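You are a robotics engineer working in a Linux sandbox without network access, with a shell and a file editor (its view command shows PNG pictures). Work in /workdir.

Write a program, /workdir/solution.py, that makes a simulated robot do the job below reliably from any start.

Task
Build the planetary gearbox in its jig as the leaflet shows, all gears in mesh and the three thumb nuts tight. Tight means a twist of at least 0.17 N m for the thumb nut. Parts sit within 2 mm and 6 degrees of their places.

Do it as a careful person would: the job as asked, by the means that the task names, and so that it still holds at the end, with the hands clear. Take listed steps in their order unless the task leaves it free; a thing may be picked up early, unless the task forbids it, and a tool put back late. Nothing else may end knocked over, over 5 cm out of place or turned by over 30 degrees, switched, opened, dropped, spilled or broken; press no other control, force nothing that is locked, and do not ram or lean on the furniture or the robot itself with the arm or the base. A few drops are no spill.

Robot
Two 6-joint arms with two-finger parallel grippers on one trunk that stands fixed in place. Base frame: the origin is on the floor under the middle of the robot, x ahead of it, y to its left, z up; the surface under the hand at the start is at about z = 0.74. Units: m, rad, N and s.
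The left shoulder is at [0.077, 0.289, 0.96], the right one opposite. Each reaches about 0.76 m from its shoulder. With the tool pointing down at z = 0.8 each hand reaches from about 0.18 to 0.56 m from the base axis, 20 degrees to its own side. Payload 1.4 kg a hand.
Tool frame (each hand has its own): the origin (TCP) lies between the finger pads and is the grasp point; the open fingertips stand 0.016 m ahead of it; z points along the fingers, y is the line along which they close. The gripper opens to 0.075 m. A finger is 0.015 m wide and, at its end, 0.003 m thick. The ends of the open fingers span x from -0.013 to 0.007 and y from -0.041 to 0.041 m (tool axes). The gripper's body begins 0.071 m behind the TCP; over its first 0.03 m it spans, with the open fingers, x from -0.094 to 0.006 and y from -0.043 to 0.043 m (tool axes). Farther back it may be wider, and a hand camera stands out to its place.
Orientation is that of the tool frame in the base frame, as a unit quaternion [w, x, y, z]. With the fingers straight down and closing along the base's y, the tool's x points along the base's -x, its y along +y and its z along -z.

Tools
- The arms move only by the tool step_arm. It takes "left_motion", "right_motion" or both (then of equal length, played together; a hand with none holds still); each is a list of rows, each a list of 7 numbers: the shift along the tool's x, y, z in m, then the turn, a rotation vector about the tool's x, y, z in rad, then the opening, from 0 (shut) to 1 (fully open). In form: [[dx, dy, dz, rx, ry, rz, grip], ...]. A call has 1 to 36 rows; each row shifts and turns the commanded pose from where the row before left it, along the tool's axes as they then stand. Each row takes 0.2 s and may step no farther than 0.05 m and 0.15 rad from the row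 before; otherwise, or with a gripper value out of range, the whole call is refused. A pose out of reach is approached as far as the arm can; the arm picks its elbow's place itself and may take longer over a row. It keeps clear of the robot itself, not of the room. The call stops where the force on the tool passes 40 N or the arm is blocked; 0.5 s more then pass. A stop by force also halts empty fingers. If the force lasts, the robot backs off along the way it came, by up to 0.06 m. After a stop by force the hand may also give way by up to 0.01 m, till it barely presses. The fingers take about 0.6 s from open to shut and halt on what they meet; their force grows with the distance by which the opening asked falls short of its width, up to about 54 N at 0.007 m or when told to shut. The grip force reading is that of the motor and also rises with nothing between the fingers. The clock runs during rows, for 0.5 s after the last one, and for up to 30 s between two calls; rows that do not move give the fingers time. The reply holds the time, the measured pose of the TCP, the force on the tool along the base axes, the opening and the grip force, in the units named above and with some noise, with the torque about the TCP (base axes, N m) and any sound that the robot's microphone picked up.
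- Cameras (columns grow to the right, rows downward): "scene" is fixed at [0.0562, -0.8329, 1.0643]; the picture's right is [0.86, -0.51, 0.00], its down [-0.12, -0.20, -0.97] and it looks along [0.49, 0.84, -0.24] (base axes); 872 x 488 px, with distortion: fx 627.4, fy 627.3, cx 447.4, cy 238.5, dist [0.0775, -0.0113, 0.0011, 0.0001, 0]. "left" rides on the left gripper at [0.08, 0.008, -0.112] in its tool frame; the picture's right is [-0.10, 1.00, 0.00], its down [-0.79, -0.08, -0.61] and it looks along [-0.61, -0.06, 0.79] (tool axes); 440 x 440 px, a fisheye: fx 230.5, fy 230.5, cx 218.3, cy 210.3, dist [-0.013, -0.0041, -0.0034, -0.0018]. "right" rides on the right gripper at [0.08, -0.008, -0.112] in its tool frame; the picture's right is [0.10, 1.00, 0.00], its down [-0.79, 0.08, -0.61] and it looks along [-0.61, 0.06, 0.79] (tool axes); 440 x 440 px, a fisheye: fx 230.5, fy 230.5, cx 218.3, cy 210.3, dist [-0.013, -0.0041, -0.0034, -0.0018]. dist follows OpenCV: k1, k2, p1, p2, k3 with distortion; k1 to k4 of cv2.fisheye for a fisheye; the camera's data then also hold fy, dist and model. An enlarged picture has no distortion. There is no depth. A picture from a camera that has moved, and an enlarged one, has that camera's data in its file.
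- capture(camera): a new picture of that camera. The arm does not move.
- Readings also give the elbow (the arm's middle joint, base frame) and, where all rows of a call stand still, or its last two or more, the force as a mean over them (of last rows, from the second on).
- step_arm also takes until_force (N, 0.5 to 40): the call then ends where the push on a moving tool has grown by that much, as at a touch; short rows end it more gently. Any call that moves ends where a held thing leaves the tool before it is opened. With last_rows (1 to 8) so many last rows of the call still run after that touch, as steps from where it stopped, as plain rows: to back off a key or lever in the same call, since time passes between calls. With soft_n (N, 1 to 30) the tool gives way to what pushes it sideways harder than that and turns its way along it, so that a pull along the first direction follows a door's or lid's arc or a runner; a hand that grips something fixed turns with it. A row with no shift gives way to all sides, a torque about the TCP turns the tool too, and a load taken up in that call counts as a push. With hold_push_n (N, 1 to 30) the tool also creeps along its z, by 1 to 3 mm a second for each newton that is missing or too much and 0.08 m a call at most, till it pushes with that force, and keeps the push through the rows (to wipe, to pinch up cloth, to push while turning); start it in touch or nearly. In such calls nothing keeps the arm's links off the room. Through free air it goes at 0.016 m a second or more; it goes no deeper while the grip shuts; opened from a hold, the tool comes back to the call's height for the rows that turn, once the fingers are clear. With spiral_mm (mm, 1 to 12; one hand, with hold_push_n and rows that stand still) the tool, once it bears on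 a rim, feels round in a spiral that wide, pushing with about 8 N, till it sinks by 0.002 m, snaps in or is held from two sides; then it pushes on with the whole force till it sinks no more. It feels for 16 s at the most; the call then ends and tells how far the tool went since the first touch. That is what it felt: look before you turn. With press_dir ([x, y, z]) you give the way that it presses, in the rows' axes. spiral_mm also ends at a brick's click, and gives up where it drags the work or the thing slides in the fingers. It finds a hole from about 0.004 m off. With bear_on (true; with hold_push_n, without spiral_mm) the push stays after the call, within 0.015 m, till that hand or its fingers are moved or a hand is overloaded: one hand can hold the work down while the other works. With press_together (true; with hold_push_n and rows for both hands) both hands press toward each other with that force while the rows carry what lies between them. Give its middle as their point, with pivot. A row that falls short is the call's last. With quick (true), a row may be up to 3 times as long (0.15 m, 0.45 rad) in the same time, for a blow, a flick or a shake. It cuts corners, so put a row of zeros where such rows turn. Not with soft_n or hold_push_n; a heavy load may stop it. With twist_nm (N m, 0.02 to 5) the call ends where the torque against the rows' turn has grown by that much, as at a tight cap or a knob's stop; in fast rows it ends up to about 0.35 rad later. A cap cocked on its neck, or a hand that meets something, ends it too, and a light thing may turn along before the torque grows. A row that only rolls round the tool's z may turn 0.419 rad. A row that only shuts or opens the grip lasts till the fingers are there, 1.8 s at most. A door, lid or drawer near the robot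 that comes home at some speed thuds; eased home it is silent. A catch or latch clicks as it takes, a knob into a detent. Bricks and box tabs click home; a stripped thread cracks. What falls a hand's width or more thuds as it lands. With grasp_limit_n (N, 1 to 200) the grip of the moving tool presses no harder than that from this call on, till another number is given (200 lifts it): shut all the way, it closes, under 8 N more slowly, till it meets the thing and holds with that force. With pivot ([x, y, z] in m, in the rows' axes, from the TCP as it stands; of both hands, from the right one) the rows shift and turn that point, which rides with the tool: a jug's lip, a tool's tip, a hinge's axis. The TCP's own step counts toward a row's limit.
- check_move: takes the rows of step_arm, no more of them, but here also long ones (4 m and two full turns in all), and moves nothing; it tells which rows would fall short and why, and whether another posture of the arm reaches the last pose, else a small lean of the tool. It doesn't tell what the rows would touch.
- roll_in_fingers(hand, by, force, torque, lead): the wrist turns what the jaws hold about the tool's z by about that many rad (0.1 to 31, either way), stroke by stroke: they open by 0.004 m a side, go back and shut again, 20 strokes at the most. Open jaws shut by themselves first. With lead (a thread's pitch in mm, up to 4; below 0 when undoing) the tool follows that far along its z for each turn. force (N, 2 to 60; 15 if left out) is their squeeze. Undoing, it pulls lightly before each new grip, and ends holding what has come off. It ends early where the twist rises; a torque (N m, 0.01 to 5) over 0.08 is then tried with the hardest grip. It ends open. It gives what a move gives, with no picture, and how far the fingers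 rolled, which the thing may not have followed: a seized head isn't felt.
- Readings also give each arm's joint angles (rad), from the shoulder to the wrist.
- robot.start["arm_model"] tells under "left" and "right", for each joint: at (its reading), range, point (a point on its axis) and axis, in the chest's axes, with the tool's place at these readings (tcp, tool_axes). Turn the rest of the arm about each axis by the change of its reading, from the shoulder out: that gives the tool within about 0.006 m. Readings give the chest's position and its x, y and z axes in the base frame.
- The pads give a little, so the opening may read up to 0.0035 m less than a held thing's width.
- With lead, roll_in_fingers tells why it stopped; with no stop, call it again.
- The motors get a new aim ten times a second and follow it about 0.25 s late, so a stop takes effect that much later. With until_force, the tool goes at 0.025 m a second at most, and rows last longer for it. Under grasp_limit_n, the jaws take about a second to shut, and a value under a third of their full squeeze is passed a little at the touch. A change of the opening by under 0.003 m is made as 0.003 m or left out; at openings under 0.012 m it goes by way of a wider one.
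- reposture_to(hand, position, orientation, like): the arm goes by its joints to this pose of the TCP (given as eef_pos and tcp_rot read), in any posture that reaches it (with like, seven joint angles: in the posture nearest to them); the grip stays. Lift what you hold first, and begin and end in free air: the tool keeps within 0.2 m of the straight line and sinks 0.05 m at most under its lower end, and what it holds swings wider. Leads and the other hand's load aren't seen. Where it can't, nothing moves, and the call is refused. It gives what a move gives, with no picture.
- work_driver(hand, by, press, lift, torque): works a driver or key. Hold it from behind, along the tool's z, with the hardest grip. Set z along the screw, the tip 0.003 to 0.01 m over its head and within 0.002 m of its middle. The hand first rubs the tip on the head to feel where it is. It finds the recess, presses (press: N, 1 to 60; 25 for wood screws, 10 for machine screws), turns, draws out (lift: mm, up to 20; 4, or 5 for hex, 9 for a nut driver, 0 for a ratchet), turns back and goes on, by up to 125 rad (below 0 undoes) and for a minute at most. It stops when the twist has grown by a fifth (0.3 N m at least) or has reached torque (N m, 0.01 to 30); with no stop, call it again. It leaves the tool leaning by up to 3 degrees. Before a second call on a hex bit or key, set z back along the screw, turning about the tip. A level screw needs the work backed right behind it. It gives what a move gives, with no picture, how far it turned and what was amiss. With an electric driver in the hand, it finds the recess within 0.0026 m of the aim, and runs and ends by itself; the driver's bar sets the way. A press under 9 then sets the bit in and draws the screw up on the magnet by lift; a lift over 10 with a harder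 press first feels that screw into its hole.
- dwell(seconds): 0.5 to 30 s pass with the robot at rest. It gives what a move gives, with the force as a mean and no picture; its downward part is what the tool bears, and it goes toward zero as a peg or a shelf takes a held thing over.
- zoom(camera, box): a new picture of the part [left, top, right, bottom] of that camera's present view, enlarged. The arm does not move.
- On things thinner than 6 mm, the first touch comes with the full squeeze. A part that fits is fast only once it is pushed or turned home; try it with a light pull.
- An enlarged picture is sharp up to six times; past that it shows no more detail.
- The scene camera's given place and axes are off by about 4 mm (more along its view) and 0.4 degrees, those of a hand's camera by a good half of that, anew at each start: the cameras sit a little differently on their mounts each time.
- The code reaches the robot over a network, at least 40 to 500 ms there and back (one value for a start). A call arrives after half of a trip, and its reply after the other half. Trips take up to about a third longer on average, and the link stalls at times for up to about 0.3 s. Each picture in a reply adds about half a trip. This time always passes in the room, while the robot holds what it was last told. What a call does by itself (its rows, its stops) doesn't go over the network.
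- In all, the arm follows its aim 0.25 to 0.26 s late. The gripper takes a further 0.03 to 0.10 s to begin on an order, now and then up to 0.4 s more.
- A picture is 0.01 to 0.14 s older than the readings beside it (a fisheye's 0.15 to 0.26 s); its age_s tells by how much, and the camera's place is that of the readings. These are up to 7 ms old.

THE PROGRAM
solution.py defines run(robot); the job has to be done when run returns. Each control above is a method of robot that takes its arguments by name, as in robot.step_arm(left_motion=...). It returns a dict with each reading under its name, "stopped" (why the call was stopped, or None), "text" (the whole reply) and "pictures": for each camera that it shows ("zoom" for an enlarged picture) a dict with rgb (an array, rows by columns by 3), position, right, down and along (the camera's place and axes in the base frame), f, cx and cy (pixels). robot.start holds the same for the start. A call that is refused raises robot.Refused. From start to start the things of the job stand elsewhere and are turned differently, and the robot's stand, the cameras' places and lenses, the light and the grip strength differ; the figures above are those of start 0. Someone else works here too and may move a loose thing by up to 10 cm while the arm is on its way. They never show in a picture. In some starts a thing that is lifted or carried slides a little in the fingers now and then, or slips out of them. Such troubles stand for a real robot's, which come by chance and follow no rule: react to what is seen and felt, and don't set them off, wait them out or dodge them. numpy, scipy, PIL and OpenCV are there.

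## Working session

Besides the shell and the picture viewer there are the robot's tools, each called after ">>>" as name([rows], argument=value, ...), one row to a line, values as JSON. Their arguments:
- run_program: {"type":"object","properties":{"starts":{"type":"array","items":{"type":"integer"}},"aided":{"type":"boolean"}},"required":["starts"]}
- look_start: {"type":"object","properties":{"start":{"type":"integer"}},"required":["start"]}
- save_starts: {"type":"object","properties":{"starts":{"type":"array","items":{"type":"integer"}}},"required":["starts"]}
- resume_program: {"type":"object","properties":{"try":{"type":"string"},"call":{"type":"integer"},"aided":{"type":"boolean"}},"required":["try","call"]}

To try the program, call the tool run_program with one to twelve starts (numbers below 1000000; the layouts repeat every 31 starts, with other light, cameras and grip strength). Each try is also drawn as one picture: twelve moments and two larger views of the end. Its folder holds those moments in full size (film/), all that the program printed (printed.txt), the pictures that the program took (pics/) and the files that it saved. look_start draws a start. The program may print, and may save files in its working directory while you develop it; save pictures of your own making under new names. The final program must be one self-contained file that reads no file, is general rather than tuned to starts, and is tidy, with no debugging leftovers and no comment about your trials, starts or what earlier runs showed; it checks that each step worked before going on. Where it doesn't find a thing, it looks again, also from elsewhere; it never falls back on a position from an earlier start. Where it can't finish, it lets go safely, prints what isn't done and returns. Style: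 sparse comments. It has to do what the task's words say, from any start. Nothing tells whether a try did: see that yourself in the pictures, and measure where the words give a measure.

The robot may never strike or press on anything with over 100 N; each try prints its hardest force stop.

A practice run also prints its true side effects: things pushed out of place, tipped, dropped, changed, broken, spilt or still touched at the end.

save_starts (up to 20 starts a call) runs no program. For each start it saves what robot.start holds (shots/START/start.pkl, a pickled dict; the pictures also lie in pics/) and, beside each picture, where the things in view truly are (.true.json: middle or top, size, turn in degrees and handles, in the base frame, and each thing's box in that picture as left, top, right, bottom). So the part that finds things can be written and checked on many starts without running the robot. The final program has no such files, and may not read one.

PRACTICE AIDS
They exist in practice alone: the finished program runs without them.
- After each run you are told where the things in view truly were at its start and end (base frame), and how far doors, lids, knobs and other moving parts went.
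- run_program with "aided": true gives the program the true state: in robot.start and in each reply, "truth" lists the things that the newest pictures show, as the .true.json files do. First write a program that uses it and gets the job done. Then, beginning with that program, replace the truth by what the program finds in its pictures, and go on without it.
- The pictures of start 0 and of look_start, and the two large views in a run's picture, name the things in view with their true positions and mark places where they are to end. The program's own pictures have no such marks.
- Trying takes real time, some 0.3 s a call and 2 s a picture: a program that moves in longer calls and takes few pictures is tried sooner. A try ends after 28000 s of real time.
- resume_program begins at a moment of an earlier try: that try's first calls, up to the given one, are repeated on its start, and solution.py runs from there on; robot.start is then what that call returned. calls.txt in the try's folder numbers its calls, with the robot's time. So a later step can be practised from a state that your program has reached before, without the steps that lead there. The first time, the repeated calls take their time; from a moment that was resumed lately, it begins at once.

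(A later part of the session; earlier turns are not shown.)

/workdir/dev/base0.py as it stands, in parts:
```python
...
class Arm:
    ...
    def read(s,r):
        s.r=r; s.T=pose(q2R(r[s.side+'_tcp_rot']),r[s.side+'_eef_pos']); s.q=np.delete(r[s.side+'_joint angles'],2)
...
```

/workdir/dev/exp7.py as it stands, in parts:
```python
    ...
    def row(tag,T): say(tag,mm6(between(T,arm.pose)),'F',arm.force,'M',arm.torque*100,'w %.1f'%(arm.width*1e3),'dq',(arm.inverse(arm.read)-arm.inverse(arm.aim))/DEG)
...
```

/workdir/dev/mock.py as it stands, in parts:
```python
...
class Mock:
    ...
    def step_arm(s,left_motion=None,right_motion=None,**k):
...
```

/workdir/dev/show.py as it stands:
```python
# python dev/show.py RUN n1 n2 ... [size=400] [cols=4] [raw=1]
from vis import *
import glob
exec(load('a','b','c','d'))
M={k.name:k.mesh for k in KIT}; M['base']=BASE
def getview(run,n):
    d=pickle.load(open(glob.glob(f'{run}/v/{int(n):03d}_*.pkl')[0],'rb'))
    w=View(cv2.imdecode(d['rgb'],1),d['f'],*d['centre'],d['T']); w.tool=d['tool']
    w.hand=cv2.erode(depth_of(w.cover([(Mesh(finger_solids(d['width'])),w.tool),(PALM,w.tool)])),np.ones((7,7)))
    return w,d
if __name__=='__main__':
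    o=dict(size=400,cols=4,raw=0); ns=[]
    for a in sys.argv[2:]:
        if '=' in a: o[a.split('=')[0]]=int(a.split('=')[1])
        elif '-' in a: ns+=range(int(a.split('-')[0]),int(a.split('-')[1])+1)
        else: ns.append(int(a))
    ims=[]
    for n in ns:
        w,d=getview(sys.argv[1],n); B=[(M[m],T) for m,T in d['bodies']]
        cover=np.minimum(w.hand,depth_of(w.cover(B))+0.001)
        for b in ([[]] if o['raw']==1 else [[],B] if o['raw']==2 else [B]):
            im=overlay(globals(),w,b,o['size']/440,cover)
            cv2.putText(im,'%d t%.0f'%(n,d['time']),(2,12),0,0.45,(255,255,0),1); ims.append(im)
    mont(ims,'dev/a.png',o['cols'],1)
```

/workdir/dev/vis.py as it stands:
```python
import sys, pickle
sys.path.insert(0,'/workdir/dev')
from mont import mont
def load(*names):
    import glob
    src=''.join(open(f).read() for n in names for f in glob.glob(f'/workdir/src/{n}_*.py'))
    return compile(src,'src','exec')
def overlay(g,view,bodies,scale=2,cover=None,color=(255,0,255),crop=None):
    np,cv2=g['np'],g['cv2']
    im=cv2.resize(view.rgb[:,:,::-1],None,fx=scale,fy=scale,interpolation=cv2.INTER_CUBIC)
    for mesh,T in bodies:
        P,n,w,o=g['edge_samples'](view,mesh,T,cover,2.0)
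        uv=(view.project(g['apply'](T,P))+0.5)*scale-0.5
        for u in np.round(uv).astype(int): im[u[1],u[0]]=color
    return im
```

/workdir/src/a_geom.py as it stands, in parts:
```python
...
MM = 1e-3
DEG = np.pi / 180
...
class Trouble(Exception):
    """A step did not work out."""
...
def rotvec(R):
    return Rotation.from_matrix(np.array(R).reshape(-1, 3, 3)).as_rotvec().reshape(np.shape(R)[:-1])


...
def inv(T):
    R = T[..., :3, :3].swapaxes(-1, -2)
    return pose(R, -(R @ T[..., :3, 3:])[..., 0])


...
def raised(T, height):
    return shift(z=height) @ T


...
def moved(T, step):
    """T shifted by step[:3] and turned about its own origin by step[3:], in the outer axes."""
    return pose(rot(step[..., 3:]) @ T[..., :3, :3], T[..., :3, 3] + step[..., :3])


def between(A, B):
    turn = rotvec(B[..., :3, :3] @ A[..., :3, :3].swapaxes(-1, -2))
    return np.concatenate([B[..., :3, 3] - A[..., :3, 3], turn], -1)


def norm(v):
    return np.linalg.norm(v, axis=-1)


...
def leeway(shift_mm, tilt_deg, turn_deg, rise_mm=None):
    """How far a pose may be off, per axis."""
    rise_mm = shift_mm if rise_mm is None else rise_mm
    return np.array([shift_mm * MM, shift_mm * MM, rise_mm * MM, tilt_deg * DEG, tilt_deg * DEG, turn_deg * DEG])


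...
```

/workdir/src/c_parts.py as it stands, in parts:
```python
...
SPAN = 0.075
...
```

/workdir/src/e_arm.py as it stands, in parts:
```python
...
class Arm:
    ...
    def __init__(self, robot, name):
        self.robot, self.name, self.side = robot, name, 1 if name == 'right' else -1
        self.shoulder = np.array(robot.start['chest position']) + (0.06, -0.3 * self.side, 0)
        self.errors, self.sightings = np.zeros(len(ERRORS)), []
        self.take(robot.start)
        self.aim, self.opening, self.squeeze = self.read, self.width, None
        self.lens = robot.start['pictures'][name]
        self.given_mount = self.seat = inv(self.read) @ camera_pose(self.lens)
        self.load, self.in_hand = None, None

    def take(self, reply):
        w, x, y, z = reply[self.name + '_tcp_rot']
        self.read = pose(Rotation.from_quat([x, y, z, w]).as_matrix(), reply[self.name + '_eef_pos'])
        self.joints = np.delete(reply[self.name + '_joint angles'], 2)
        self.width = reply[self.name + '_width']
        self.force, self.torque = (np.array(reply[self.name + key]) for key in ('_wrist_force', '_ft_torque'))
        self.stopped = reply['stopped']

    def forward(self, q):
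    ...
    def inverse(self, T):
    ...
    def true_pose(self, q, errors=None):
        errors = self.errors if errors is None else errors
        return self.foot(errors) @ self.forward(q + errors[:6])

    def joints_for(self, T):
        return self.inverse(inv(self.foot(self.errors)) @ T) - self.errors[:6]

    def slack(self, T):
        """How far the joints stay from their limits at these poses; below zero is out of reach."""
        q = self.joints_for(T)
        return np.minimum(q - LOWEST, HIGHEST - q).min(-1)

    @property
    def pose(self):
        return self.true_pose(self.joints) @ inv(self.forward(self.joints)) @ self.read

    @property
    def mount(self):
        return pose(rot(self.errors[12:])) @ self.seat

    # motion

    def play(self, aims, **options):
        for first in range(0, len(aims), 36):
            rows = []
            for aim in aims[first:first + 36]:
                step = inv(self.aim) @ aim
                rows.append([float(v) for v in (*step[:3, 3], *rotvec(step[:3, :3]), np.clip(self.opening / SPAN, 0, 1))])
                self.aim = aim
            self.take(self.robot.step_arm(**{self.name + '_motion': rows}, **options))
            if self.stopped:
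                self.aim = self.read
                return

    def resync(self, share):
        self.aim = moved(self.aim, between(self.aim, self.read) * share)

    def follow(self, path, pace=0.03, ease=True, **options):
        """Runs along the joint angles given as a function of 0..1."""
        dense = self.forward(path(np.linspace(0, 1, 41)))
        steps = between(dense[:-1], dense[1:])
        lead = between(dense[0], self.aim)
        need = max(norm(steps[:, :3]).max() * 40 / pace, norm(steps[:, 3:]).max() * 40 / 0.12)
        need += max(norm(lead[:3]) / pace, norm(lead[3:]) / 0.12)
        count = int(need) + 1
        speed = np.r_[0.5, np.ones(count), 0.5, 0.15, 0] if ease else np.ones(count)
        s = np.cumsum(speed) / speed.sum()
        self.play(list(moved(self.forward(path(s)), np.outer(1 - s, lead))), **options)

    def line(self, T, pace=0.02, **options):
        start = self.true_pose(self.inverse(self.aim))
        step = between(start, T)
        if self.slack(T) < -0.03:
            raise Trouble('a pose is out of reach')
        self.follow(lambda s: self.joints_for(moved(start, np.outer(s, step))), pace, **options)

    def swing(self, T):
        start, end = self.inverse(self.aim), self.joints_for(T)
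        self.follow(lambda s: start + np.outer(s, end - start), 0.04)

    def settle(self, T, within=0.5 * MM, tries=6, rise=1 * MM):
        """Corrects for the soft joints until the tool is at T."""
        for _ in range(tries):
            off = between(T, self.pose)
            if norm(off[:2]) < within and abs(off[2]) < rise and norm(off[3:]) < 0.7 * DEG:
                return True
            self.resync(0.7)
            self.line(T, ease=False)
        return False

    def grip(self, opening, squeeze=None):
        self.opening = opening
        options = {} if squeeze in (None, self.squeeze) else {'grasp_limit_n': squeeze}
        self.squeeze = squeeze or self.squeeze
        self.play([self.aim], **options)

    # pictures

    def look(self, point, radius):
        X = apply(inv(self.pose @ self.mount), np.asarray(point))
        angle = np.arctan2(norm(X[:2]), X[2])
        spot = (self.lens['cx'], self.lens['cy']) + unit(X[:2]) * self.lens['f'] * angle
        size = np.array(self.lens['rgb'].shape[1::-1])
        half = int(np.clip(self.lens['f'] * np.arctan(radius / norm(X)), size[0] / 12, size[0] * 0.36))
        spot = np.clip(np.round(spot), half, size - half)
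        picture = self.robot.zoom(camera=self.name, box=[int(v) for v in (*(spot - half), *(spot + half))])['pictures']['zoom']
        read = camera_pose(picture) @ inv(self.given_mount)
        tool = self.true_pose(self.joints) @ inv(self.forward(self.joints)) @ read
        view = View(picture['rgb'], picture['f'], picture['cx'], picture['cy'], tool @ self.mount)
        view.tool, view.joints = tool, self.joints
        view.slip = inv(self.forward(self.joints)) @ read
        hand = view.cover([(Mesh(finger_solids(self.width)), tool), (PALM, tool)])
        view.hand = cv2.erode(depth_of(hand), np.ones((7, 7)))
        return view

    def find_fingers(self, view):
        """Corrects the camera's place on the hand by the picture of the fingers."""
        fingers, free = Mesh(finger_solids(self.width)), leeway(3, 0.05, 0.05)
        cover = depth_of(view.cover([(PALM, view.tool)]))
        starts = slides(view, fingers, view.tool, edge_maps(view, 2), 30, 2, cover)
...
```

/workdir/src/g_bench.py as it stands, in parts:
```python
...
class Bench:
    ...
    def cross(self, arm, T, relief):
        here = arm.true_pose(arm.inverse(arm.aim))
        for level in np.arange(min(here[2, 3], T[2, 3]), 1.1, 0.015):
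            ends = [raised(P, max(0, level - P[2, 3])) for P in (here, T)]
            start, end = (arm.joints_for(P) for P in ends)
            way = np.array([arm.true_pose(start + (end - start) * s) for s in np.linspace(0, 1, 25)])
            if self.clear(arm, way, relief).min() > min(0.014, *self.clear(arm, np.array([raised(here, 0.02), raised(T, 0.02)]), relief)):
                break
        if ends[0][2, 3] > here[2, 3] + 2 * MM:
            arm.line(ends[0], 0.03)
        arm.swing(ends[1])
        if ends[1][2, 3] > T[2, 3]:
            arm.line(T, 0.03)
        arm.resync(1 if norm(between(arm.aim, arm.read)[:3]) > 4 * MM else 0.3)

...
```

>>> resume_program(try="012_start19", call=95)

```text
start 19: the program ran to its end; ended at 372 s after 150 calls; force stops 0; side effects: none; picture: runs/015_start19/film.png
truly, at the start (base frame, m): output bearing middle [0.515, -0.192, 0.758], turned -90.0 degrees; output carrier middle [0.644, -0.248, 0.772], turned 112.0 degrees; middle carrier middle [0.53, -0.277, 0.77], turned -110.0 degrees; middle sun gear middle [0.437, -0.106, 0.768], turned -28.0 degrees; input sun gear middle [0.411, -0.268, 0.77], turned 134.0 degrees; planet gear middle [0.449, 0.096, 0.76], turned 170.0 degrees; planet gear middle [0.437, 0.045, 0.76], turned -112.0 degrees; planet gear middle [0.502, 0.019, 0.76], turned -114.0 degrees; planet gear middle [0.417, 0.145, 0.76], turned 177.0 degrees; planet gear middle [0.407, 0.289, 0.746], turned -154.0 degrees; planet gear middle [0.412, 0.24, 0.76], turned 23.0 degrees; ring gear middle [0.608, 0.264, 0.764], turned -58.0 degrees; ring gear middle [0.606, 0.069, 0.764], turned -94.0 degrees; gearbox spider middle [0.613, -0.358, 0.767], turned -82.0 degrees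; hand crank middle [0.52, -0.373, 0.768], turned 111.0 degrees; thumb nut middle [0.441, -0.42, 0.761], turned -62.0 degrees
truly, at the end (base frame, m): output bearing middle [0.515, -0.192, 0.758], turned -90.0 degrees; output carrier middle [0.644, -0.248, 0.772], turned 112.0 degrees; middle carrier middle [0.53, -0.277, 0.77], turned -110.0 degrees; middle sun gear middle [0.437, -0.106, 0.768], turned -28.0 degrees; input sun gear middle [0.411, -0.268, 0.77], turned 133.0 degrees; planet gear middle [0.449, 0.096, 0.76], turned 170.0 degrees; planet gear middle [0.437, 0.045, 0.76], turned -112.0 degrees; planet gear middle [0.502, 0.019, 0.76], turned -114.0 degrees; planet gear middle [0.417, 0.145, 0.76], turned 177.0 degrees; planet gear middle [0.407, 0.289, 0.746], turned -154.0 degrees; planet gear middle [0.412, 0.24, 0.76], turned 23.0 degrees; ring gear middle [0.608, 0.264, 0.764], turned -58.0 degrees; ring gear middle [0.606, 0.069, 0.764], turned -94.0 degrees; gearbox spider middle [0.613, -0.358, 0.767], turned -82.0 degrees; hand crank middle [0.52, -0.373, 0.768], turned 111.0 degrees; thumb nut middle [0.514, -0.125, 0.832], turned -119.0 degrees
```

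```bash
cd /workdir; cut -c1-220 runs/015_start19/trace.txt
```

```text
[ 143.8 #100] jig v1 edge 0.71 n 457 change [-1.5 1.3 -0.9 -0.1 0.0 0.2]
[ 144.8 #101] press 10 [0.4 0.8 9.4 0.0 -0.0 0.0] F [-4.2 -2.2 1.5] M [6.0 1.0 2.0] w 10.2 dq [0.1 0.2 -0.2 -0.1 -0.0 0.0]
[ 145.6 #102] press 8 [0.9 1.4 7.2 0.0 -0.0 0.2] F [-3.0 -1.3 0.6] M [-2.0 2.0 -3.0] w 10.2 dq [0.1 0.4 -0.4 0.0 -0.0 -0.1]
[ 146.4 #103] press 6 [0.5 0.7 4.7 -0.0 0.3 0.0] F [-3.3 -1.8 1.1] M [0.0 2.0 -1.0] w 10.2 dq [0.0 0.5 -0.7 0.4 -0.1 -0.0]
[ 147.2 #104] press 4 [0.3 1.2 3.1 -0.0 0.2 0.2] F [0.6 0.1 0.0] M [4.0 6.0 -1.0] w 10.2 dq [0.1 0.4 -0.6 0.3 -0.1 -0.0]
[ 148.0 #105] press 2 [0.3 0.9 1.8 -0.0 0.3 0.2] F [-1.4 0.3 0.7] M [-3.0 3.0 -2.0] w 10.2 dq [0.0 0.4 -0.8 0.6 -0.1 -0.1]
[ 148.8 #106] press 0 [0.6 0.8 0.0 0.0 0.2 0.0] F [0.5 1.1 5.6] M [-2.0 -1.0 0.0] w 10.2 dq [0.0 0.3 -0.7 0.5 -0.1 0.0]
[ 149.6 #107] press -2 [0.7 0.4 -0.8 -0.0 0.3 0.0] F [-2.5 -2.0 4.9] M [0.0 1.0 -1.0] w 10.2 dq [-0.0 0.3 -0.9 0.9 -0.1 -0.0]
[ 150.4 #108] press -4 [0.4 0.8 -1.2 -0.0 0.3 0.0] F [-3.8 -2.5 8.0] M [-2.0 1.0 0.0] w 10.2 dq [0.0 0.1 -1.0 1.1 -0.1 0.0]
[ 151.2 #109] press -6 [-0.1 0.9 -1.5 -0.0 0.3 0.2] F [0.9 0.4 12.2] M [-8.0 10.0 -5.0] w 10.2 dq [0.1 -0.1 -0.9 1.3 -0.1 -0.1]
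[ 151.9 #110] press -8 [0.1 0.6 -2.2 -0.1 0.3 0.0] F [-4.0 -2.0 13.3] M [-4.0 9.0 -4.0] w 10.2 dq [0.0 -0.2 -1.1 1.6 -0.0 0.0]
[ 152.7 #111] press -10 [-0.2 1.1 -2.7 -0.1 0.3 0.1] F [-2.2 -0.9 15.7] M [-10.0 14.0 -1.0] w 10.2 dq [0.1 -0.4 -1.2 1.9 -0.0 -0.0]
[ 153.5 #112] press -12 [-0.0 0.5 -2.9 -0.1 0.3 0.1] F [-1.2 -0.5 18.8] M [-12.0 17.0 -5.0] w 10.2 dq [0.0 -0.6 -1.2 2.1 -0.0 -0.1]
[ 154.3 #113] press -14 [-0.1 0.3 -3.6 -0.1 0.3 0.1] F [-1.6 -1.7 22.1] M [-13.0 15.0 -4.0] w 10.2 dq [0.0 -0.7 -1.2 2.3 -0.0 -0.1]
[ 155.1 #114] press -16 [-0.2 0.5 -4.0 -0.1 0.3 0.1] F [-4.5 -2.1 23.2] M [-9.0 16.0 -1.0] w 10.2 dq [0.1 -0.9 -1.3 2.6 -0.0 -0.1]
[ 155.9 #115] press -18 [-0.2 0.4 -4.8 -0.1 0.3 0.0] F [-5.3 -3.3 27.8] M [-11.0 16.0 -2.0] w 10.2 dq [0.0 -1.1 -1.4 2.7 -0.0 0.0]
[ 156.7 #116] press -14 [-0.3 0.6 -3.8 -0.1 0.2 0.1] F [-4.9 -0.8 21.8] M [-11.0 17.0 -5.0] w 10.2 dq [0.1 -0.8 -1.0 2.0 0.0 -0.1]
[ 157.5 #117] press -10 [0.4 0.3 -2.8 -0.1 0.3 0.0] F [-5.1 -2.2 16.7] M [-9.0 11.0 -2.0] w 10.2 dq [-0.0 -0.3 -1.2 1.9 -0.0 -0.0]
[ 158.2 #118] press -6 [0.3 0.1 -2.0 -0.1 0.2 0.0] F [-3.4 -2.1 10.6] M [-2.0 7.0 -3.0] w 10.2 dq [-0.0 -0.1 -0.8 1.1 0.0 -0.0]
[ 159.0 #119] press -2 [0.4 0.9 -1.0 -0.1 0.2 0.0] F [-5.0 -3.3 5.2] M [-2.0 1.0 2.0] w 10.2 dq [0.1 0.3 -0.7 0.7 0.0 0.0]
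[ 159.8 #120] press 2 [1.2 2.2 1.0 0.0 -0.0 0.0] F [-3.7 -2.5 1.2] M [2.0 0.0 2.0] w 10.2 dq [0.2 0.5 -0.7 0.1 0.0 0.1]
[ 160.6 #121] press 6 [0.9 0.7 1.8 -0.1 0.3 0.1] F [-1.4 -0.7 -1.3] M [6.0 -2.0 4.0] w 10.2 dq [0.0 0.9 -0.7 0.1 -0.0 -0.1]
[ 161.4 #122] press 10 [1.3 1.1 5.0 -0.1 0.3 0.1] F [1.4 -0.1 -1.5] M [-3.0 -1.0 1.0] w 10.2 dq [0.0 1.1 -0.8 0.1 -0.0 -0.1]
[ 162.9 #123] STOP stopped in row 5 (right hand): the force on the tool changed by as much as was asked; the commanded pose now lies on the row's line, as far along as the tool got
[ 162.9 #123] TEXT ["stopped in row 5 (right hand): the force on the tool changed by as much as was asked; the commanded pose now lies on the row's line, as far along as the tool got"]
[ 162.9 #123] until4 [1.1 1.7 0.2 -0.1 0.2 0.1] F [-1.6 -1.7 0.4] M [0.0 3.0 -5.0] w 10.2 dq [0.0 0.0 0.0 0.0 0.0 0.0]
[ 164.5 #124] still [1.2 1.8 0.2 -0.1 0.2 0.1] F [-1.7 -1.1 0.6] M [-1.0 -1.0 -1.0] w 10.2 dq [0.0 0.0 -0.1 0.0 0.0 0.0]
[ 167.1 #125] push5 [1.2 1.8 -1.1 -0.3 0.5 0.2] F [-4.0 -2.9 6.1] M [3.0 0.0 -3.0] w 10.2 dq [0.0 0.5 -0.6 0.5 -0.0 -0.1]
[ 168.9 #126] nut -1.73 length 200 lean 28
[ 176.5 #130] identify v2 thumb nut OK edge 0.61 col 0.74 merit 0.85 tilt 1 [-99.5 -343.6 -15.5] low 754.7
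[ 185.6 #136] held v3 thumb nut edge 0.48 width 23.5 change(tool axes) [-1.4 0.7 2.1 -0.3 -0.8 -0.2] mid [2.1 0.1 17.6]
[ 185.6 #136] hi -77.19 span 148.97
[ 193.8 #140] held v4 thumb nut edge 0.45 width 23.5 change(tool axes) [0.8 -0.2 -1.0 0.5 0.9 0.4] mid [2.7 -0.1 16.6]
[ 193.8 #141] jig v5 edge 0.68 n 670 change [1.2 -1.7 0.6 0.3 0.2 -0.0]
[ 201.9 #148] hover [1.6 0.7 3.7 0.1 -0.2 0.0] F [-3.9 -0.7 0.3] M [-3.0 -3.0 2.0] w 23.5 dq [0.0 0.2 -0.5 0.1 -0.1 -0.0]
[ 202.7 #149] down 0 [1.3 0.6 1.6 0.1 -0.2 0.0] F [-1.0 -0.6 0.1] M [-3.0 2.0 1.0] w 23.5 dq [-0.0 0.1 -0.5 0.2 -0.1 -0.0]
[ 203.5 #150] down -2 [1.5 0.7 -0.4 0.1 -0.2 0.0] F [-0.7 -1.4 1.3] M [-2.0 1.0 -2.0] w 23.5 dq [0.0 0.1 -0.6 0.2 -0.1 -0.0]
[ 204.2 #151] down -4 [0.9 0.6 -3.2 0.0 0.1 -0.1] F [-0.8 -0.6 1.2] M [7.0 -2.0 -4.0] w 23.8 dq [0.0 0.3 -0.8 0.4 -0.1 0.1]
[ 205.1 #152] down -6 [1.0 0.7 -4.1 0.2 -0.1 -0.1] F [3.2 0.4 5.0] M [-7.0 3.0 3.0] w 23.5 dq [-0.0 0.1 -0.5 0.3 -0.2 0.1]
[ 205.8 #153] down -8 [0.9 1.0 -4.3 0.3 -0.0 -0.0] F [4.1 -0.4 6.7] M [-10.0 8.0 6.0] w 23.5 dq [-0.0 0.1 -0.9 0.8 -0.3 0.0]
[ 206.6 #154] down -10 [0.3 1.6 -4.4 0.4 -0.1 -0.1] F [3.5 -0.9 8.6] M [-11.0 12.0 6.0] w 23.5 dq [0.0 -0.3 -0.7 0.8 -0.3 0.1]
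[ 207.5 #155] down -12 [0.3 1.6 -5.1 0.5 -0.1 -0.1] F [-2.9 -1.4 6.8] M [-5.0 3.0 1.0] w 23.5 dq [-0.0 -0.4 -0.8 1.0 -0.5 0.1]
[ 207.5 #156] held v6 thumb nut edge 0.51 width 23.5 change(tool axes) [0.6 -0.0 -0.4 -0.4 1.0 -0.4] mid [3.2 -0.1 16.3]
[ 207.5 #157] jig v7 edge 0.68 n 603 change [-0.9 1.4 -1.3 -0.1 0.1 0.1]
[ 211.3 #158] stroke 0.0 [0.7 0.8 -4.1 0.6 0.0 0.7] F [-1.4 -1.9 8.9] M [-2.0 -9.0 2.0] w 23.5 dq [-0.2 -0.2 -0.8 1.0 -0.9 -0.6]
[ 214.3 #159] stroke 0.1 [0.5 1.3 -4.4 0.1 -0.3 0.7] F [-1.4 0.0 9.6] M [-3.0 7.0 4.0] w 23.5 dq [0.1 -0.5 -0.2 0.2 -0.3 -0.6]
[ 217.3 #160] stroke 0.2 [0.9 0.8 -4.3 0.0 -0.3 1.0] F [-3.8 -1.6 4.4] M [-11.0 13.0 0.0] w 23.5 dq [0.0 -0.6 -0.0 -0.2 -0.0 -1.0]
[ 218.1 #161] pull 0 [0.7 1.1 -2.7 0.0 -0.2 0.6] F [-3.2 -1.4 -2.2] M [-9.0 6.0 5.0] w 23.5 dq [0.1 -0.2 0.1 -0.4 -0.0 -0.6]
[ 218.9 #162] pull 2 [0.7 0.7 -1.9 0.2 -0.3 0.5] F [-0.7 -0.9 -2.5] M [-8.0 -2.0 2.0] w 23.5 dq [0.0 -0.2 0.5 -0.8 -0.1 -0.5]
[ 219.7 #163] pull 4 [0.9 0.4 -0.2 0.1 -0.1 0.5] F [-2.3 -1.6 -3.6] M [-9.0 -2.0 -1.0] w 23.5 dq [-0.0 -0.1 0.2 -0.6 -0.1 -0.5]
[ 220.5 #164] pull 6 [1.1 0.3 0.6 0.0 -0.1 0.4] F [-2.6 -1.1 -3.8] M [-11.0 -1.0 4.0] w 23.5 dq [-0.0 0.1 0.1 -0.6 -0.0 -0.5]
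[ 221.2 #165] pull 0 [1.0 0.3 -2.4 0.1 0.0 0.4] F [0.5 0.0 -1.1] M [-9.0 4.0 4.0] w 23.5 dq [-0.1 0.0 -0.4 0.1 -0.1 -0.5]
[ 221.2 #166] held v8 thumb nut edge 0.49 width 23.5 change(tool axes) [-0.3 -0.3 -0.3 0.6 -1.3 -0.7] mid [3.0 -0.2 15.9]
[ 230.4 #170] jig v9 edge 0.59 n 662 change [1.9 -2.7 2.1 0.1 -0.3 -0.3]
[ 230.4 #171] NUT v10 0.58 [-0.2 -1.4 -3.5 -0.6 -0.2 6.4]
[ 234.0 #174] gripped [0.6 0.6 -2.2 0.1 -0.1 0.2] F [3.6 0.8 1.6] M [-3.0 5.0 -1.0] w 23.5 dq [0.0 0.1 -0.5 0.4 -0.1 -0.2]
[ 237.0 #175] stroke 1.0 [-0.1 2.5 -3.9 0.9 0.4 0.9] F [-1.0 -1.0 7.1] M [-5.0 -6.0 7.0] w 23.5 dq [-0.1 0.0 -1.1 1.4 -1.3 -0.6]
[ 240.0 #176] stroke 1.1 [-0.3 2.8 -4.2 0.8 0.0 0.5] F [-4.8 -1.1 6.2] M [9.0 0.0 5.0] w 23.5 dq [0.0 -0.4 -0.3 0.5 -0.9 -0.1]
[ 243.0 #177] stroke 1.2 [0.3 1.9 -4.2 0.6 -0.1 0.7] F [-4.4 -1.1 2.5] M [6.0 -9.0 2.0] w 23.5 dq [-0.0 -0.5 -0.1 0.0 -0.6 -0.7]
[ 250.6 #181] jig v11 edge 0.62 n 681 change [-1.0 0.7 -0.8 -0.1 0.0 0.3]
[ 250.6 #182] NUT v12 0.61 [0.2 -1.4 -3.4 -0.6 -0.0 12.5]
[ 254.2 #185] gripped [1.0 0.2 -4.1 0.1 -0.0 0.1] F [3.8 0.6 0.2] M [5.0 1.0 1.0] w 23.5 dq [-0.1 0.3 -0.3 0.0 -0.1 -0.1]
[ 257.2 #186] stroke 2.0 [-0.2 1.6 -5.4 0.5 -0.3 0.8] F [0.8 -0.7 3.7] M [3.0 -10.0 6.0] w 23.5 dq [0.0 -0.4 0.0 0.1 -0.6 -0.6]
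[ 260.2 #187] stroke 2.1 [-0.1 1.3 -6.3 0.4 -0.3 0.8] F [-3.8 -1.1 1.8] M [8.0 -6.0 8.0] w 23.5 dq [0.0 -0.5 0.4 -0.5 -0.5 -0.6]
[ 263.2 #188] stroke 2.2 [0.3 2.2 -5.9 0.5 -0.1 0.9] F [-3.3 -1.0 1.2] M [-5.0 10.0 6.0] w 23.5 dq [0.0 -0.5 0.2 -0.5 -0.6 -0.9]
[ 270.8 #192] jig v13 edge 0.61 n 670 change [0.5 -1.0 -0.5 0.0 0.1 -0.3]
[ 270.8 #193] NUT v14 0.60 [0.2 -1.1 -3.9 -0.6 0.0 17.2]
[ 273.7 #195] gripped [0.7 0.2 -3.3 0.1 -0.2 0.3] F [3.8 1.8 2.1] M [-4.0 16.0 -1.0] w 23.5 dq [-0.0 0.1 -0.3 0.2 -0.0 -0.4]
[ 276.6 #196] stroke 3.0 [-0.6 1.4 -5.4 1.0 0.0 1.3] F [1.2 -0.3 7.8] M [-6.0 1.0 4.0] w 23.5 dq [-0.3 -0.3 -0.2 0.5 -1.5 -1.1]
[ 279.7 #197] stroke 3.1 [-0.8 1.8 -5.2 0.6 0.0 0.9] F [-2.0 0.1 8.1] M [2.0 1.0 7.0] w 23.5 dq [-0.0 -0.5 -0.0 0.2 -0.9 -0.6]
[ 282.6 #198] stroke 3.2 [0.1 1.7 -5.7 0.7 -0.2 1.2] F [-3.1 -0.6 5.2] M [-10.0 0.0 7.0] w 23.5 dq [-0.1 -0.8 0.7 -0.9 -0.8 -1.3]
[ 290.2 #202] jig v15 edge 0.61 n 656 change [-0.6 -0.1 0.1 -0.0 0.0 0.1]
[ 290.2 #203] NUT v16 0.58 [0.2 -0.9 -4.5 -0.7 0.2 -3.5]
[ 292.7 #204] gripped [1.3 0.2 -3.8 0.1 -0.2 0.3] F [-2.3 0.4 -0.6] M [2.0 -12.0 -3.0] w 23.5 dq [-0.0 0.1 -0.2 0.1 -0.0 -0.4]
[ 295.7 #205] stroke 4.0 [-0.1 1.9 -5.5 1.0 -0.2 1.2] F [-1.3 -0.2 7.7] M [-9.0 -8.0 7.0] w 23.5 dq [-0.2 -0.4 -0.1 0.2 -1.4 -0.9]
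[ 298.7 #206] stroke 4.1 [0.3 1.8 -5.6 0.7 -0.2 1.1] F [-0.9 -0.6 6.7] M [-6.0 6.0 8.0] w 23.5 dq [-0.1 -0.5 0.1 -0.1 -1.0 -0.8]
[ 301.7 #207] stroke 4.2 [0.8 2.5 -5.3 0.7 0.0 0.7] F [-4.1 -1.6 3.0] M [7.0 -12.0 6.0] w 23.5 dq [-0.0 -0.3 -0.5 0.2 -0.7 -0.6]
[ 309.2 #211] jig v17 edge 0.61 n 658 change [0.2 0.1 0.1 0.0 -0.0 -0.1]
[ 309.2 #212] NUT v18 0.59 [0.3 -1.0 -4.8 -0.7 0.0 0.5]
[ 311.3 #213] gripped [0.8 0.9 -4.3 0.1 -0.2 0.5] F [0.8 -0.3 0.9] M [0.0 8.0 3.0] w 23.5 dq [0.1 0.2 -0.4 0.2 -0.0 -0.5]
[ 314.2 #214] stroke 5.0 [-0.7 2.2 -5.7 0.9 -0.1 1.3] F [2.1 -0.9 6.6] M [-2.0 8.0 7.0] w 23.5 dq [-0.1 -0.4 -0.1 0.4 -1.3 -1.0]
[ 317.2 #215] stroke 5.1 [0.4 1.9 -6.0 0.6 0.0 1.2] F [-4.6 -1.3 4.0] M [2.0 -6.0 2.0] w 23.5 dq [-0.1 -0.3 -0.3 0.3 -1.1 -0.9]
[ 320.2 #216] stroke 5.2 [0.7 1.9 -6.0 0.6 -0.0 0.9] F [-3.8 -2.3 4.1] M [6.0 -5.0 4.0] w 23.5 dq [-0.1 -0.4 -0.1 -0.1 -0.7 -1.0]
[ 327.6 #220] jig v19 edge 0.61 n 660 change [0.1 -0.0 -0.1 -0.1 -0.0 0.0]
[ 327.6 #221] NUT v20 0.59 [0.3 -1.1 -5.3 -0.8 0.1 4.6]
[ 330.3 #223] gripped [0.7 0.9 -5.5 0.0 0.1 0.4] F [-3.3 0.2 0.0] M [-1.0 -4.0 2.0] w 23.5 dq [0.1 0.6 -0.9 0.7 -0.1 -0.4]
[ 333.3 #224] stroke 6.0 [0.3 2.8 -7.3 0.9 0.4 0.8] F [-0.5 -1.8 8.6] M [1.0 5.0 4.0] w 23.5 dq [-0.1 0.3 -1.1 1.1 -1.3 -0.4]
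[ 336.3 #225] stroke 6.1 [-0.1 3.2 -7.2 0.6 0.0 0.7] F [-4.3 -1.6 3.3] M [8.0 -3.0 6.0] w 23.5 dq [0.1 -0.2 -0.3 0.3 -0.8 -0.3]
[ 339.3 #226] stroke 6.2 [0.7 2.4 -7.1 0.5 0.1 0.6] F [-3.7 -1.7 3.6] M [8.0 -10.0 6.0] w 23.5 dq [0.0 -0.2 -0.5 0.2 -0.6 -0.6]
[ 346.9 #230] jig v21 edge 0.61 n 662 change [0.2 -0.5 0.4 0.1 -0.0 -0.0]
[ 346.9 #231] NUT v22 0.59 [0.0 -0.9 -5.6 -0.7 -0.1 9.1]
[ 348.9 #232] gripped [0.8 1.2 -5.9 0.1 0.0 0.1] F [1.8 1.5 -0.4] M [-7.0 0.0 1.0] w 23.5 dq [0.0 0.4 -0.6 0.2 -0.1 -0.0]
[ 351.9 #233] stroke 7.0 [-0.4 2.9 -8.7 0.6 0.3 1.1] F [1.1 0.5 6.7] M [-10.0 0.0 6.0] w 23.5 dq [0.0 0.2 -0.7 0.8 -1.1 -0.7]
[ 354.9 #234] stroke 7.1 [-0.5 2.6 -8.8 0.6 0.3 0.8] F [-3.7 -1.8 3.6] M [1.0 2.0 4.0] w 23.5 dq [-0.0 -0.1 -0.3 0.3 -1.0 -0.5]
[ 357.9 #235] stroke 7.2 [0.3 2.6 -9.0 0.5 -0.1 0.4] F [-3.7 -1.5 2.1] M [8.0 -14.0 2.0] w 23.5 dq [0.1 -0.2 -0.1 -0.2 -0.5 -0.3]
[ 365.5 #239] jig v23 edge 0.62 n 661 change [-0.2 0.6 0.1 -0.0 -0.0 0.0]
[ 365.5 #240] NUT v24 0.61 [0.3 -1.3 -5.8 -0.5 0.1 13.8]
[ 369.1 #243] gripped [0.7 -0.1 -6.2 0.2 -0.2 0.2] F [-4.0 0.0 -0.1] M [-6.0 1.0 -3.0] w 23.5 dq [-0.1 -0.0 0.2 -0.3 -0.1 -0.3]
```

```bash
cd /workdir && ls runs/015_start19; for f in runs/015_start19/v/*; do python - "$f" <<'E'
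import sys,pickle,os,time
d=pickle.load(open(sys.argv[1],'rb')); print(os.path.basename(sys.argv[1]),'%.1f'%d['time'],time.strftime('%H:%M:%S',time.gmtime(os.path.getmtime(sys.argv[1]))))
E
done; ls -l --time-style=full-iso runs/015_start19/pics | head -8; python dev/show.py runs/015_start19 3 6 8 10 12 24 size=400 cols=3
```

```text
calls.txt
film
film.png
log.pkl
pics
printed.txt
solution.py
trace.txt
v
001_jig.pkl 143.8 19:44:11
002_id_thumb_nut.pkl 176.5 19:46:14
003_held_thumb_nut.pkl 185.6 19:46:30
004_held_thumb_nut.pkl 193.8 19:46:42
005_jig.pkl 193.8 19:46:44
006_held_thumb_nut.pkl 207.5 19:47:22
007_jig.pkl 207.5 19:47:26
008_held_thumb_nut.pkl 221.2 19:49:08
009_jig.pkl 230.4 19:49:28
010_nut.pkl 230.4 19:49:29
011_jig.pkl 250.6 19:50:46
012_nut.pkl 250.6 19:50:47
013_jig.pkl 270.8 19:52:08
014_nut.pkl 270.8 19:52:09
015_jig.pkl 290.2 19:53:34
016_nut.pkl 290.2 19:53:35
017_jig.pkl 309.2 19:55:08
018_nut.pkl 309.2 19:55:09
019_jig.pkl 327.6 19:56:56
020_nut.pkl 327.6 19:56:57
021_jig.pkl 346.9 19:58:35
022_nut.pkl 346.9 19:58:36
023_jig.pkl 365.5 19:59:59
024_nut.pkl 365.5 19:59:59
total 5696
-rw-r--r-- 1 agent agent    196 1970-01-01 00:00:00.000000000 +0000 116_zoom.json
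-rw-r--r-- 1 agent agent 205139 1970-01-01 00:00:00.000000000 +0000 116_zoom.png
-rw-r--r-- 1 agent agent    198 1970-01-01 00:00:00.000000000 +0000 122_zoom.json
-rw-r--r-- 1 agent agent 232938 1970-01-01 00:00:00.000000000 +0000 122_zoom.png
-rw-r--r-- 1 agent agent    200 1970-01-01 00:00:00.000000000 +0000 156_zoom.json
-rw-r--r-- 1 agent agent 202985 1970-01-01 00:00:00.000000000 +0000 156_zoom.png
-rw-r--r-- 1 agent agent    198 1970-01-01 00:00:00.000000000 +0000 162_zoom.json
```

View /workdir/dev/a.png

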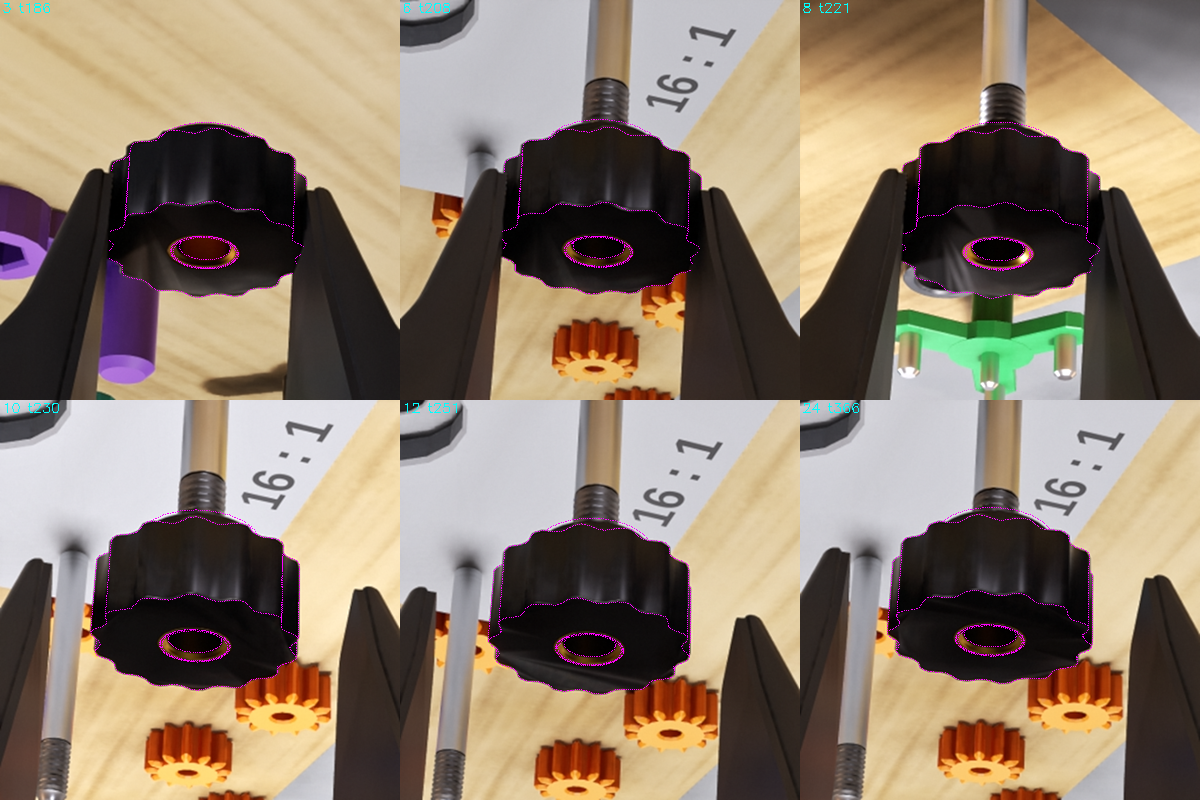

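```bash
cd /workdir && cat dev/truth.py; ls shots/9 shots/9/pics; python - <<'E'
import json,glob
for f in sorted(glob.glob('/workdir/shots/9/pics/*.true.json')):
    d=json.load(open(f)); print(f,len(d))
    for t in (d if isinstance(d,list) else d['things'])[:17]: print('  ',json.dumps(t)[:330])
    break
E
```

```text
import json, glob
def truth(s):
    out=[]
    for c in ('scene','left','right'):
        for t in json.load(open(f'/workdir/shots/{s}/pics/000_{c}.true.json'))['things']:
            if not any(o['name']==t['name'] and o.get('centre')==t.get('centre') for o in out): out.append(t)
    return out
if __name__=='__main__':
    for s in list(range(34))+[62,63,64]:
        T=truth(s)
        odd=[(t['name'],t['centre'],t['tilt']) for t in T if t['tilt']>2]
        low=[(t['name'],t['centre'][2]) for t in T if t['tilt']<=2 and t['foot_top_z'][0]<0.75]
        print(s,len(T),'TILT',odd,'LOW',low)
    print(set(t['name'] for s in range(31) for t in truth(s)))
shots/9:
pics
start.pkl

shots/9/pics:
000_left.json
000_left.png
000_left.true.json
000_right.json
000_right.png
000_right.true.json
000_scene.json
000_scene.png
000_scene.true.json
/workdir/shots/9/pics/000_left.true.json 2
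   {"name": "output bearing", "centre": [0.457, -0.013, 0.758], "size": [0.028, 0.028, 0.008], "yaw": 126.0, "tilt": 0, "foot_top_z": [0.754, 0.762], "box": [145, 188, 161, 200]}
   {"name": "output carrier", "centre": [0.692, -0.188, 0.766], "size": [0.056, 0.049, 0.036], "yaw": -6.0, "tilt": 56, "foot_top_z": [0.726, 0.806]}
   {"name": "middle carrier", "centre": [0.58, -0.277, 0.77], "size": [0.056, 0.049, 0.016], "yaw": -110.0, "tilt": 0, "foot_top_z": [0.762, 0.778], "box": [62, 237, 82, 255]}
   {"name": "middle sun gear", "centre": [0.439, -0.353, 0.759], "size": [0.027, 0.027, 0.028], "yaw": -161.0, "tilt": 45, "foot_top_z": [0.737, 0.78], "box": [26, 198, 37, 209]}
   {"name": "input sun gear", "centre": [0.605, -0.194, 0.77], "size": [0.027, 0.027, 0.032], "yaw": 108.0, "tilt": 0, "foot_top_z": [0.754, 0.786], "box": [97, 246, 107, 259]}
   {"name": "planet gear", "centre": [0.56, 0.28, 0.753], "size": [0.027, 0.027, 0.012], "yaw": 163.0, "tilt": 41, "foot_top_z": [0.736, 0.769]}
   {"name": "planet gear", "centre": [0.486, -0.07, 0.76], "size": [0.027, 0.027, 0.012], "yaw": 162.0, "tilt": 0, "foot_top_z": [0.754, 0.766], "box": [123, 204, 137, 217]}
   {"name": "planet gear", "centre": [0.52, 0.177, 0.76], "size": [0.027, 0.027, 0.012], "yaw": -64.0, "tilt": 0, "foot_top_z": [0.754, 0.766], "box": [247, 208, 262, 222]}
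   {"name": "planet gear", "centre": [0.492, 0.238, 0.76], "size": [0.027, 0.027, 0.012], "yaw": -83.0, "tilt": 0, "foot_top_z": [0.754, 0.766]}
   {"name": "planet gear", "centre": [0.566, 0.022, 0.76], "size": [0.027, 0.027, 0.012], "yaw": -68.0, "tilt": 0, "foot_top_z": [0.754, 0.766], "box": [175, 231, 188, 242]}
   {"name": "planet gear", "centre": [0.517, 0.07, 0.76], "size": [0.027, 0.027, 0.012], "yaw": 121.0, "tilt": 0, "foot_top_z": [0.754, 0.766], "box": [193, 212, 208, 225]}
   {"name": "ring gear", "centre": [0.663, 0.28, 0.762], "size": [0.106, 0.104, 0.019], "yaw": 153.0, "tilt": 12, "foot_top_z": [0.737, 0.786], "box": [275, 251, 286, 272]}
   {"name": "ring gear", "centre": [0.681, 0.062, 0.764], "size": [0.106, 0.104, 0.019], "yaw": -169.0, "tilt": 0, "foot_top_z": [0.754, 0.773], "box": [186, 251, 227, 282]}
   {"name": "gearbox spider", "centre": [0.663, -0.358, 0.767], "size": [0.106, 0.094, 0.006], "yaw": -82.0, "tilt": 0, "foot_top_z": [0.764, 0.77], "box": [46, 251, 77, 277]}
   {"name": "hand crank", "centre": [0.527, -0.45, 0.762], "size": [0.046, 0.021, 0.029], "yaw": 90.0, "tilt": 21, "foot_top_z": [0.74, 0.784], "box": [22, 224, 32, 238]}
   {"name": "thumb nut", "centre": [0.445, -0.313, 0.75], "size": [0.025, 0.025, 0.014], "yaw": 103.0, "tilt": 38, "foot_top_z": [0.735, 0.765], "box": [38, 195, 47, 206]}
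```

```bash
cd /workdir && python - <<'E'
import re
p='src/e_arm.py'; s=open(p).read()
a=s.index("    # motion"); b=s.index("    # pictures")
s=s[:a]+'''    # motion

    def play(self, aims, wait=True, **options):
        """Sends rows that lead through these poses; without wait they are kept for the next call."""
        for aim in aims:
            self.pending.append((self.aim, aim, self.opening))
            self.aim = aim
        while wait and self.pending:
            starts, ends, openings = map(np.array, zip(*self.pending[:36]))
            del self.pending[:36]
            steps = inv(starts) @ ends
            rows = np.c_[steps[:, :3, 3], rotvec(steps[:, :3, :3]), np.clip(openings / SPAN, 0, 1)]
            self.take(self.robot.step_arm(**{self.name + '_motion': rows.tolist()}, **options))
            if self.stopped:
                way = np.concatenate([moved(starts, between(starts, ends) * s) for s in np.linspace(0, 1, 11)])
                self.aim, self.pending = way[np.argmin(norm(between(way, self.read) / leeway(10, 5, 5)))], []
                self.resync(norm(between(self.aim, self.read) / leeway(3, 2, 2)) > 1)

    def resync(self, share):
        """Takes the command to be nearer to the reading, so that the next move makes up for the difference."""
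        self.aim = moved(self.aim, between(self.aim, self.read) * share)

    def follow(self, path, pace=0.03, turn=0.13, ease=True, wait=True, **options):
        """Runs along the joint angles given as a function of 0..1, at so many m and rad a row."""
        dense = self.forward(path(np.linspace(0, 1, 41)))
        steps = between(dense[:-1], dense[1:])
        lead = between(dense[0], self.aim)
        need = max(norm(steps[:, :3]).max() * 40 / pace, norm(steps[:, 3:]).max() * 40 / turn)
        need += max(norm(lead[:3]) / pace, norm(lead[3:]) / turn)
        speed = np.r_[0.5, np.ones(int(need)), 0.5, [0.12] * wait] if ease else np.ones(int(need) + 1)
        s = np.cumsum(speed) / speed.sum()
        self.play(moved(self.forward(path(s)), np.outer(1 - s, lead)), wait, **options)

    @property
    def goal(self):
        return self.true_pose(self.inverse(self.aim))

    def line(self, T, pace=0.02, **options):
        start = self.goal
        if self.slack(T) < -0.03:
            raise Trouble('a pose is out of reach')
        self.follow(lambda s: self.joints_for(moved(start, np.outer(s, between(start, T)))), pace, **options)

    def swing(self, T, **options):
        start, end = self.inverse(self.aim), self.joints_for(T)
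        self.follow(lambda s: start + np.outer(s, end - start), 0.045, **options)

    def settle(self, T, within, rise, tries=3):
        """Corrects for the soft joints until the tool is at T."""
        for _ in range(tries):
            off = between(T, self.pose)
            if norm(off[:2]) < within and abs(off[2]) < rise and norm(off[3:]) < 1 * DEG:
                return
            self.resync(0.6)
            self.line(T, ease=False)

    def lower(self, T, push=7):
        """Goes down to T unless something is in the way, and tells how far above it the tool ends."""
        deeper = 0.0
        for _ in range(3):
            self.line(raised(T, -deeper), 0.005, ease=False, until_force=push)
            height = self.pose[2, 3] - T[2, 3]
            if self.stopped or height < 1 * MM or self.force[2] > push:
                break
            deeper += min(height, 3 * MM)
        return height

    def grip(self, opening, squeeze=None, wait=True):
        self.opening = opening
        self.play([self.aim], wait, **({'grasp_limit_n': squeeze} if squeeze else {}))

'''+s[b:]
s=s.replace("self.aim, self.opening, self.squeeze = self.read, self.width, None","self.aim, self.opening, self.pending = self.read, self.width, []")
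open(p,'w').write(s)

p='src/g_bench.py'; s=open(p).read()
s=s.replace("        here = arm.true_pose(arm.inverse(arm.aim))\n","        here = arm.goal\n")
s=s.replace('''        if ends[0][2, 3] > here[2, 3] + 2 * MM:
            arm.line(ends[0], 0.03)
        arm.swing(ends[1])
        if ends[1][2, 3] > T[2, 3]:
            arm.line(T, 0.03)
''','''        sinks = ends[1][2, 3] > T[2, 3]
        if ends[0][2, 3] > here[2, 3] + 2 * MM:
            arm.line(ends[0], 0.03, wait=False)
        arm.swing(ends[1], wait=not sinks)
        if sinks:
            arm.line(T, 0.025)
''')
open(p,'w').write(s)
E
grep -n "true_pose(arm.inverse\|squeeze" src/*.py | head; cat dev/t22.py; cat dev/data.py
```

```text
src/e_arm.py:146:    def grip(self, opening, squeeze=None, wait=True):
src/e_arm.py:148:        self.play([self.aim], wait, **({'grasp_limit_n': squeeze} if squeeze else {}))
from vis import *
import time
exec(load('a','b','c','d','dd')); exec(open('dev/data.py').read())
ims=[]; res={}
for s in sys.argv[1:]:
    D=pickle.load(open(f'runs/010_start{s}/log.pkl','rb'))
    for i,c in enumerate(D['close']):
        t=c['t']; kind=NAMES[t['name']]; aspects(kind)
        for j,v in enumerate(c['views']):
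            w=mkview(v); mid=np.array(t['centre'])+D['off']
            t0=time.time()
            G=guesses(w,kind,mid,0.6*kind.mesh.radius+0.004); t1=time.time()
            F=match(w,kind,G,w.hand); t2=time.time()
            f=F[0]
            tl=tilt_of(f.T)/DEG
            err=min(abs(tl-t['tilt']),abs(180-tl-t['tilt']) if kind.flips else 999)
            other=[x for x in F if not alike(kind,x.T,f.T,0.008,16*DEG)]
            print(s,i,j,kind.name,t['tilt'],'-> %.0f'%tl,'edge %.2f col %.2f merit %.2f next %.2f n %d'%(f.score,f.colour,f.merit,other[0].merit if other else 0,f.count),'%.1f %.1f'%(t1-t0,t2-t1),((apply(f.T,kind.mesh.middle)-mid)*1e3).round(1),'BAD' if err>7 else '')
            res[s,i,j]=(f.T,f.score,err)
            if err>7 or f.merit<0.6: ims.append(cv2.resize(overlay(globals(),w,[(kind.mesh,f.T)],1),(400,400)))
mont(ims,'dev/a%s.png'%sys.argv[1],4,1)
pickle.dump(res,open('dev/poses_%s.pkl'%sys.argv[1],'wb'))
NAMES={'output bearing':BEARING,'output carrier':OUTPUT_CARRIER,'middle sun gear':MIDDLE_SUN,'planet gear':PLANET,'ring gear':RING,'middle carrier':MIDDLE_CARRIER,'input sun gear':INPUT_SUN,'gearbox spider':SPIDER,'thumb nut':NUT,'hand crank':CRANK}
def mkview(v):
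    w=View(v['rgb'],v['f'],*v['centre'],v['T']); w.tool=v['tool']
    hand=w.cover([(Mesh(finger_solids(v['width'])),w.tool),(PALM,w.tool)])
    w.hand=cv2.erode(depth_of(hand),np.ones((7,7))); w.armname=v['arm']
    return w
np.set_printoptions(suppress=True,linewidth=200,precision=3)
```

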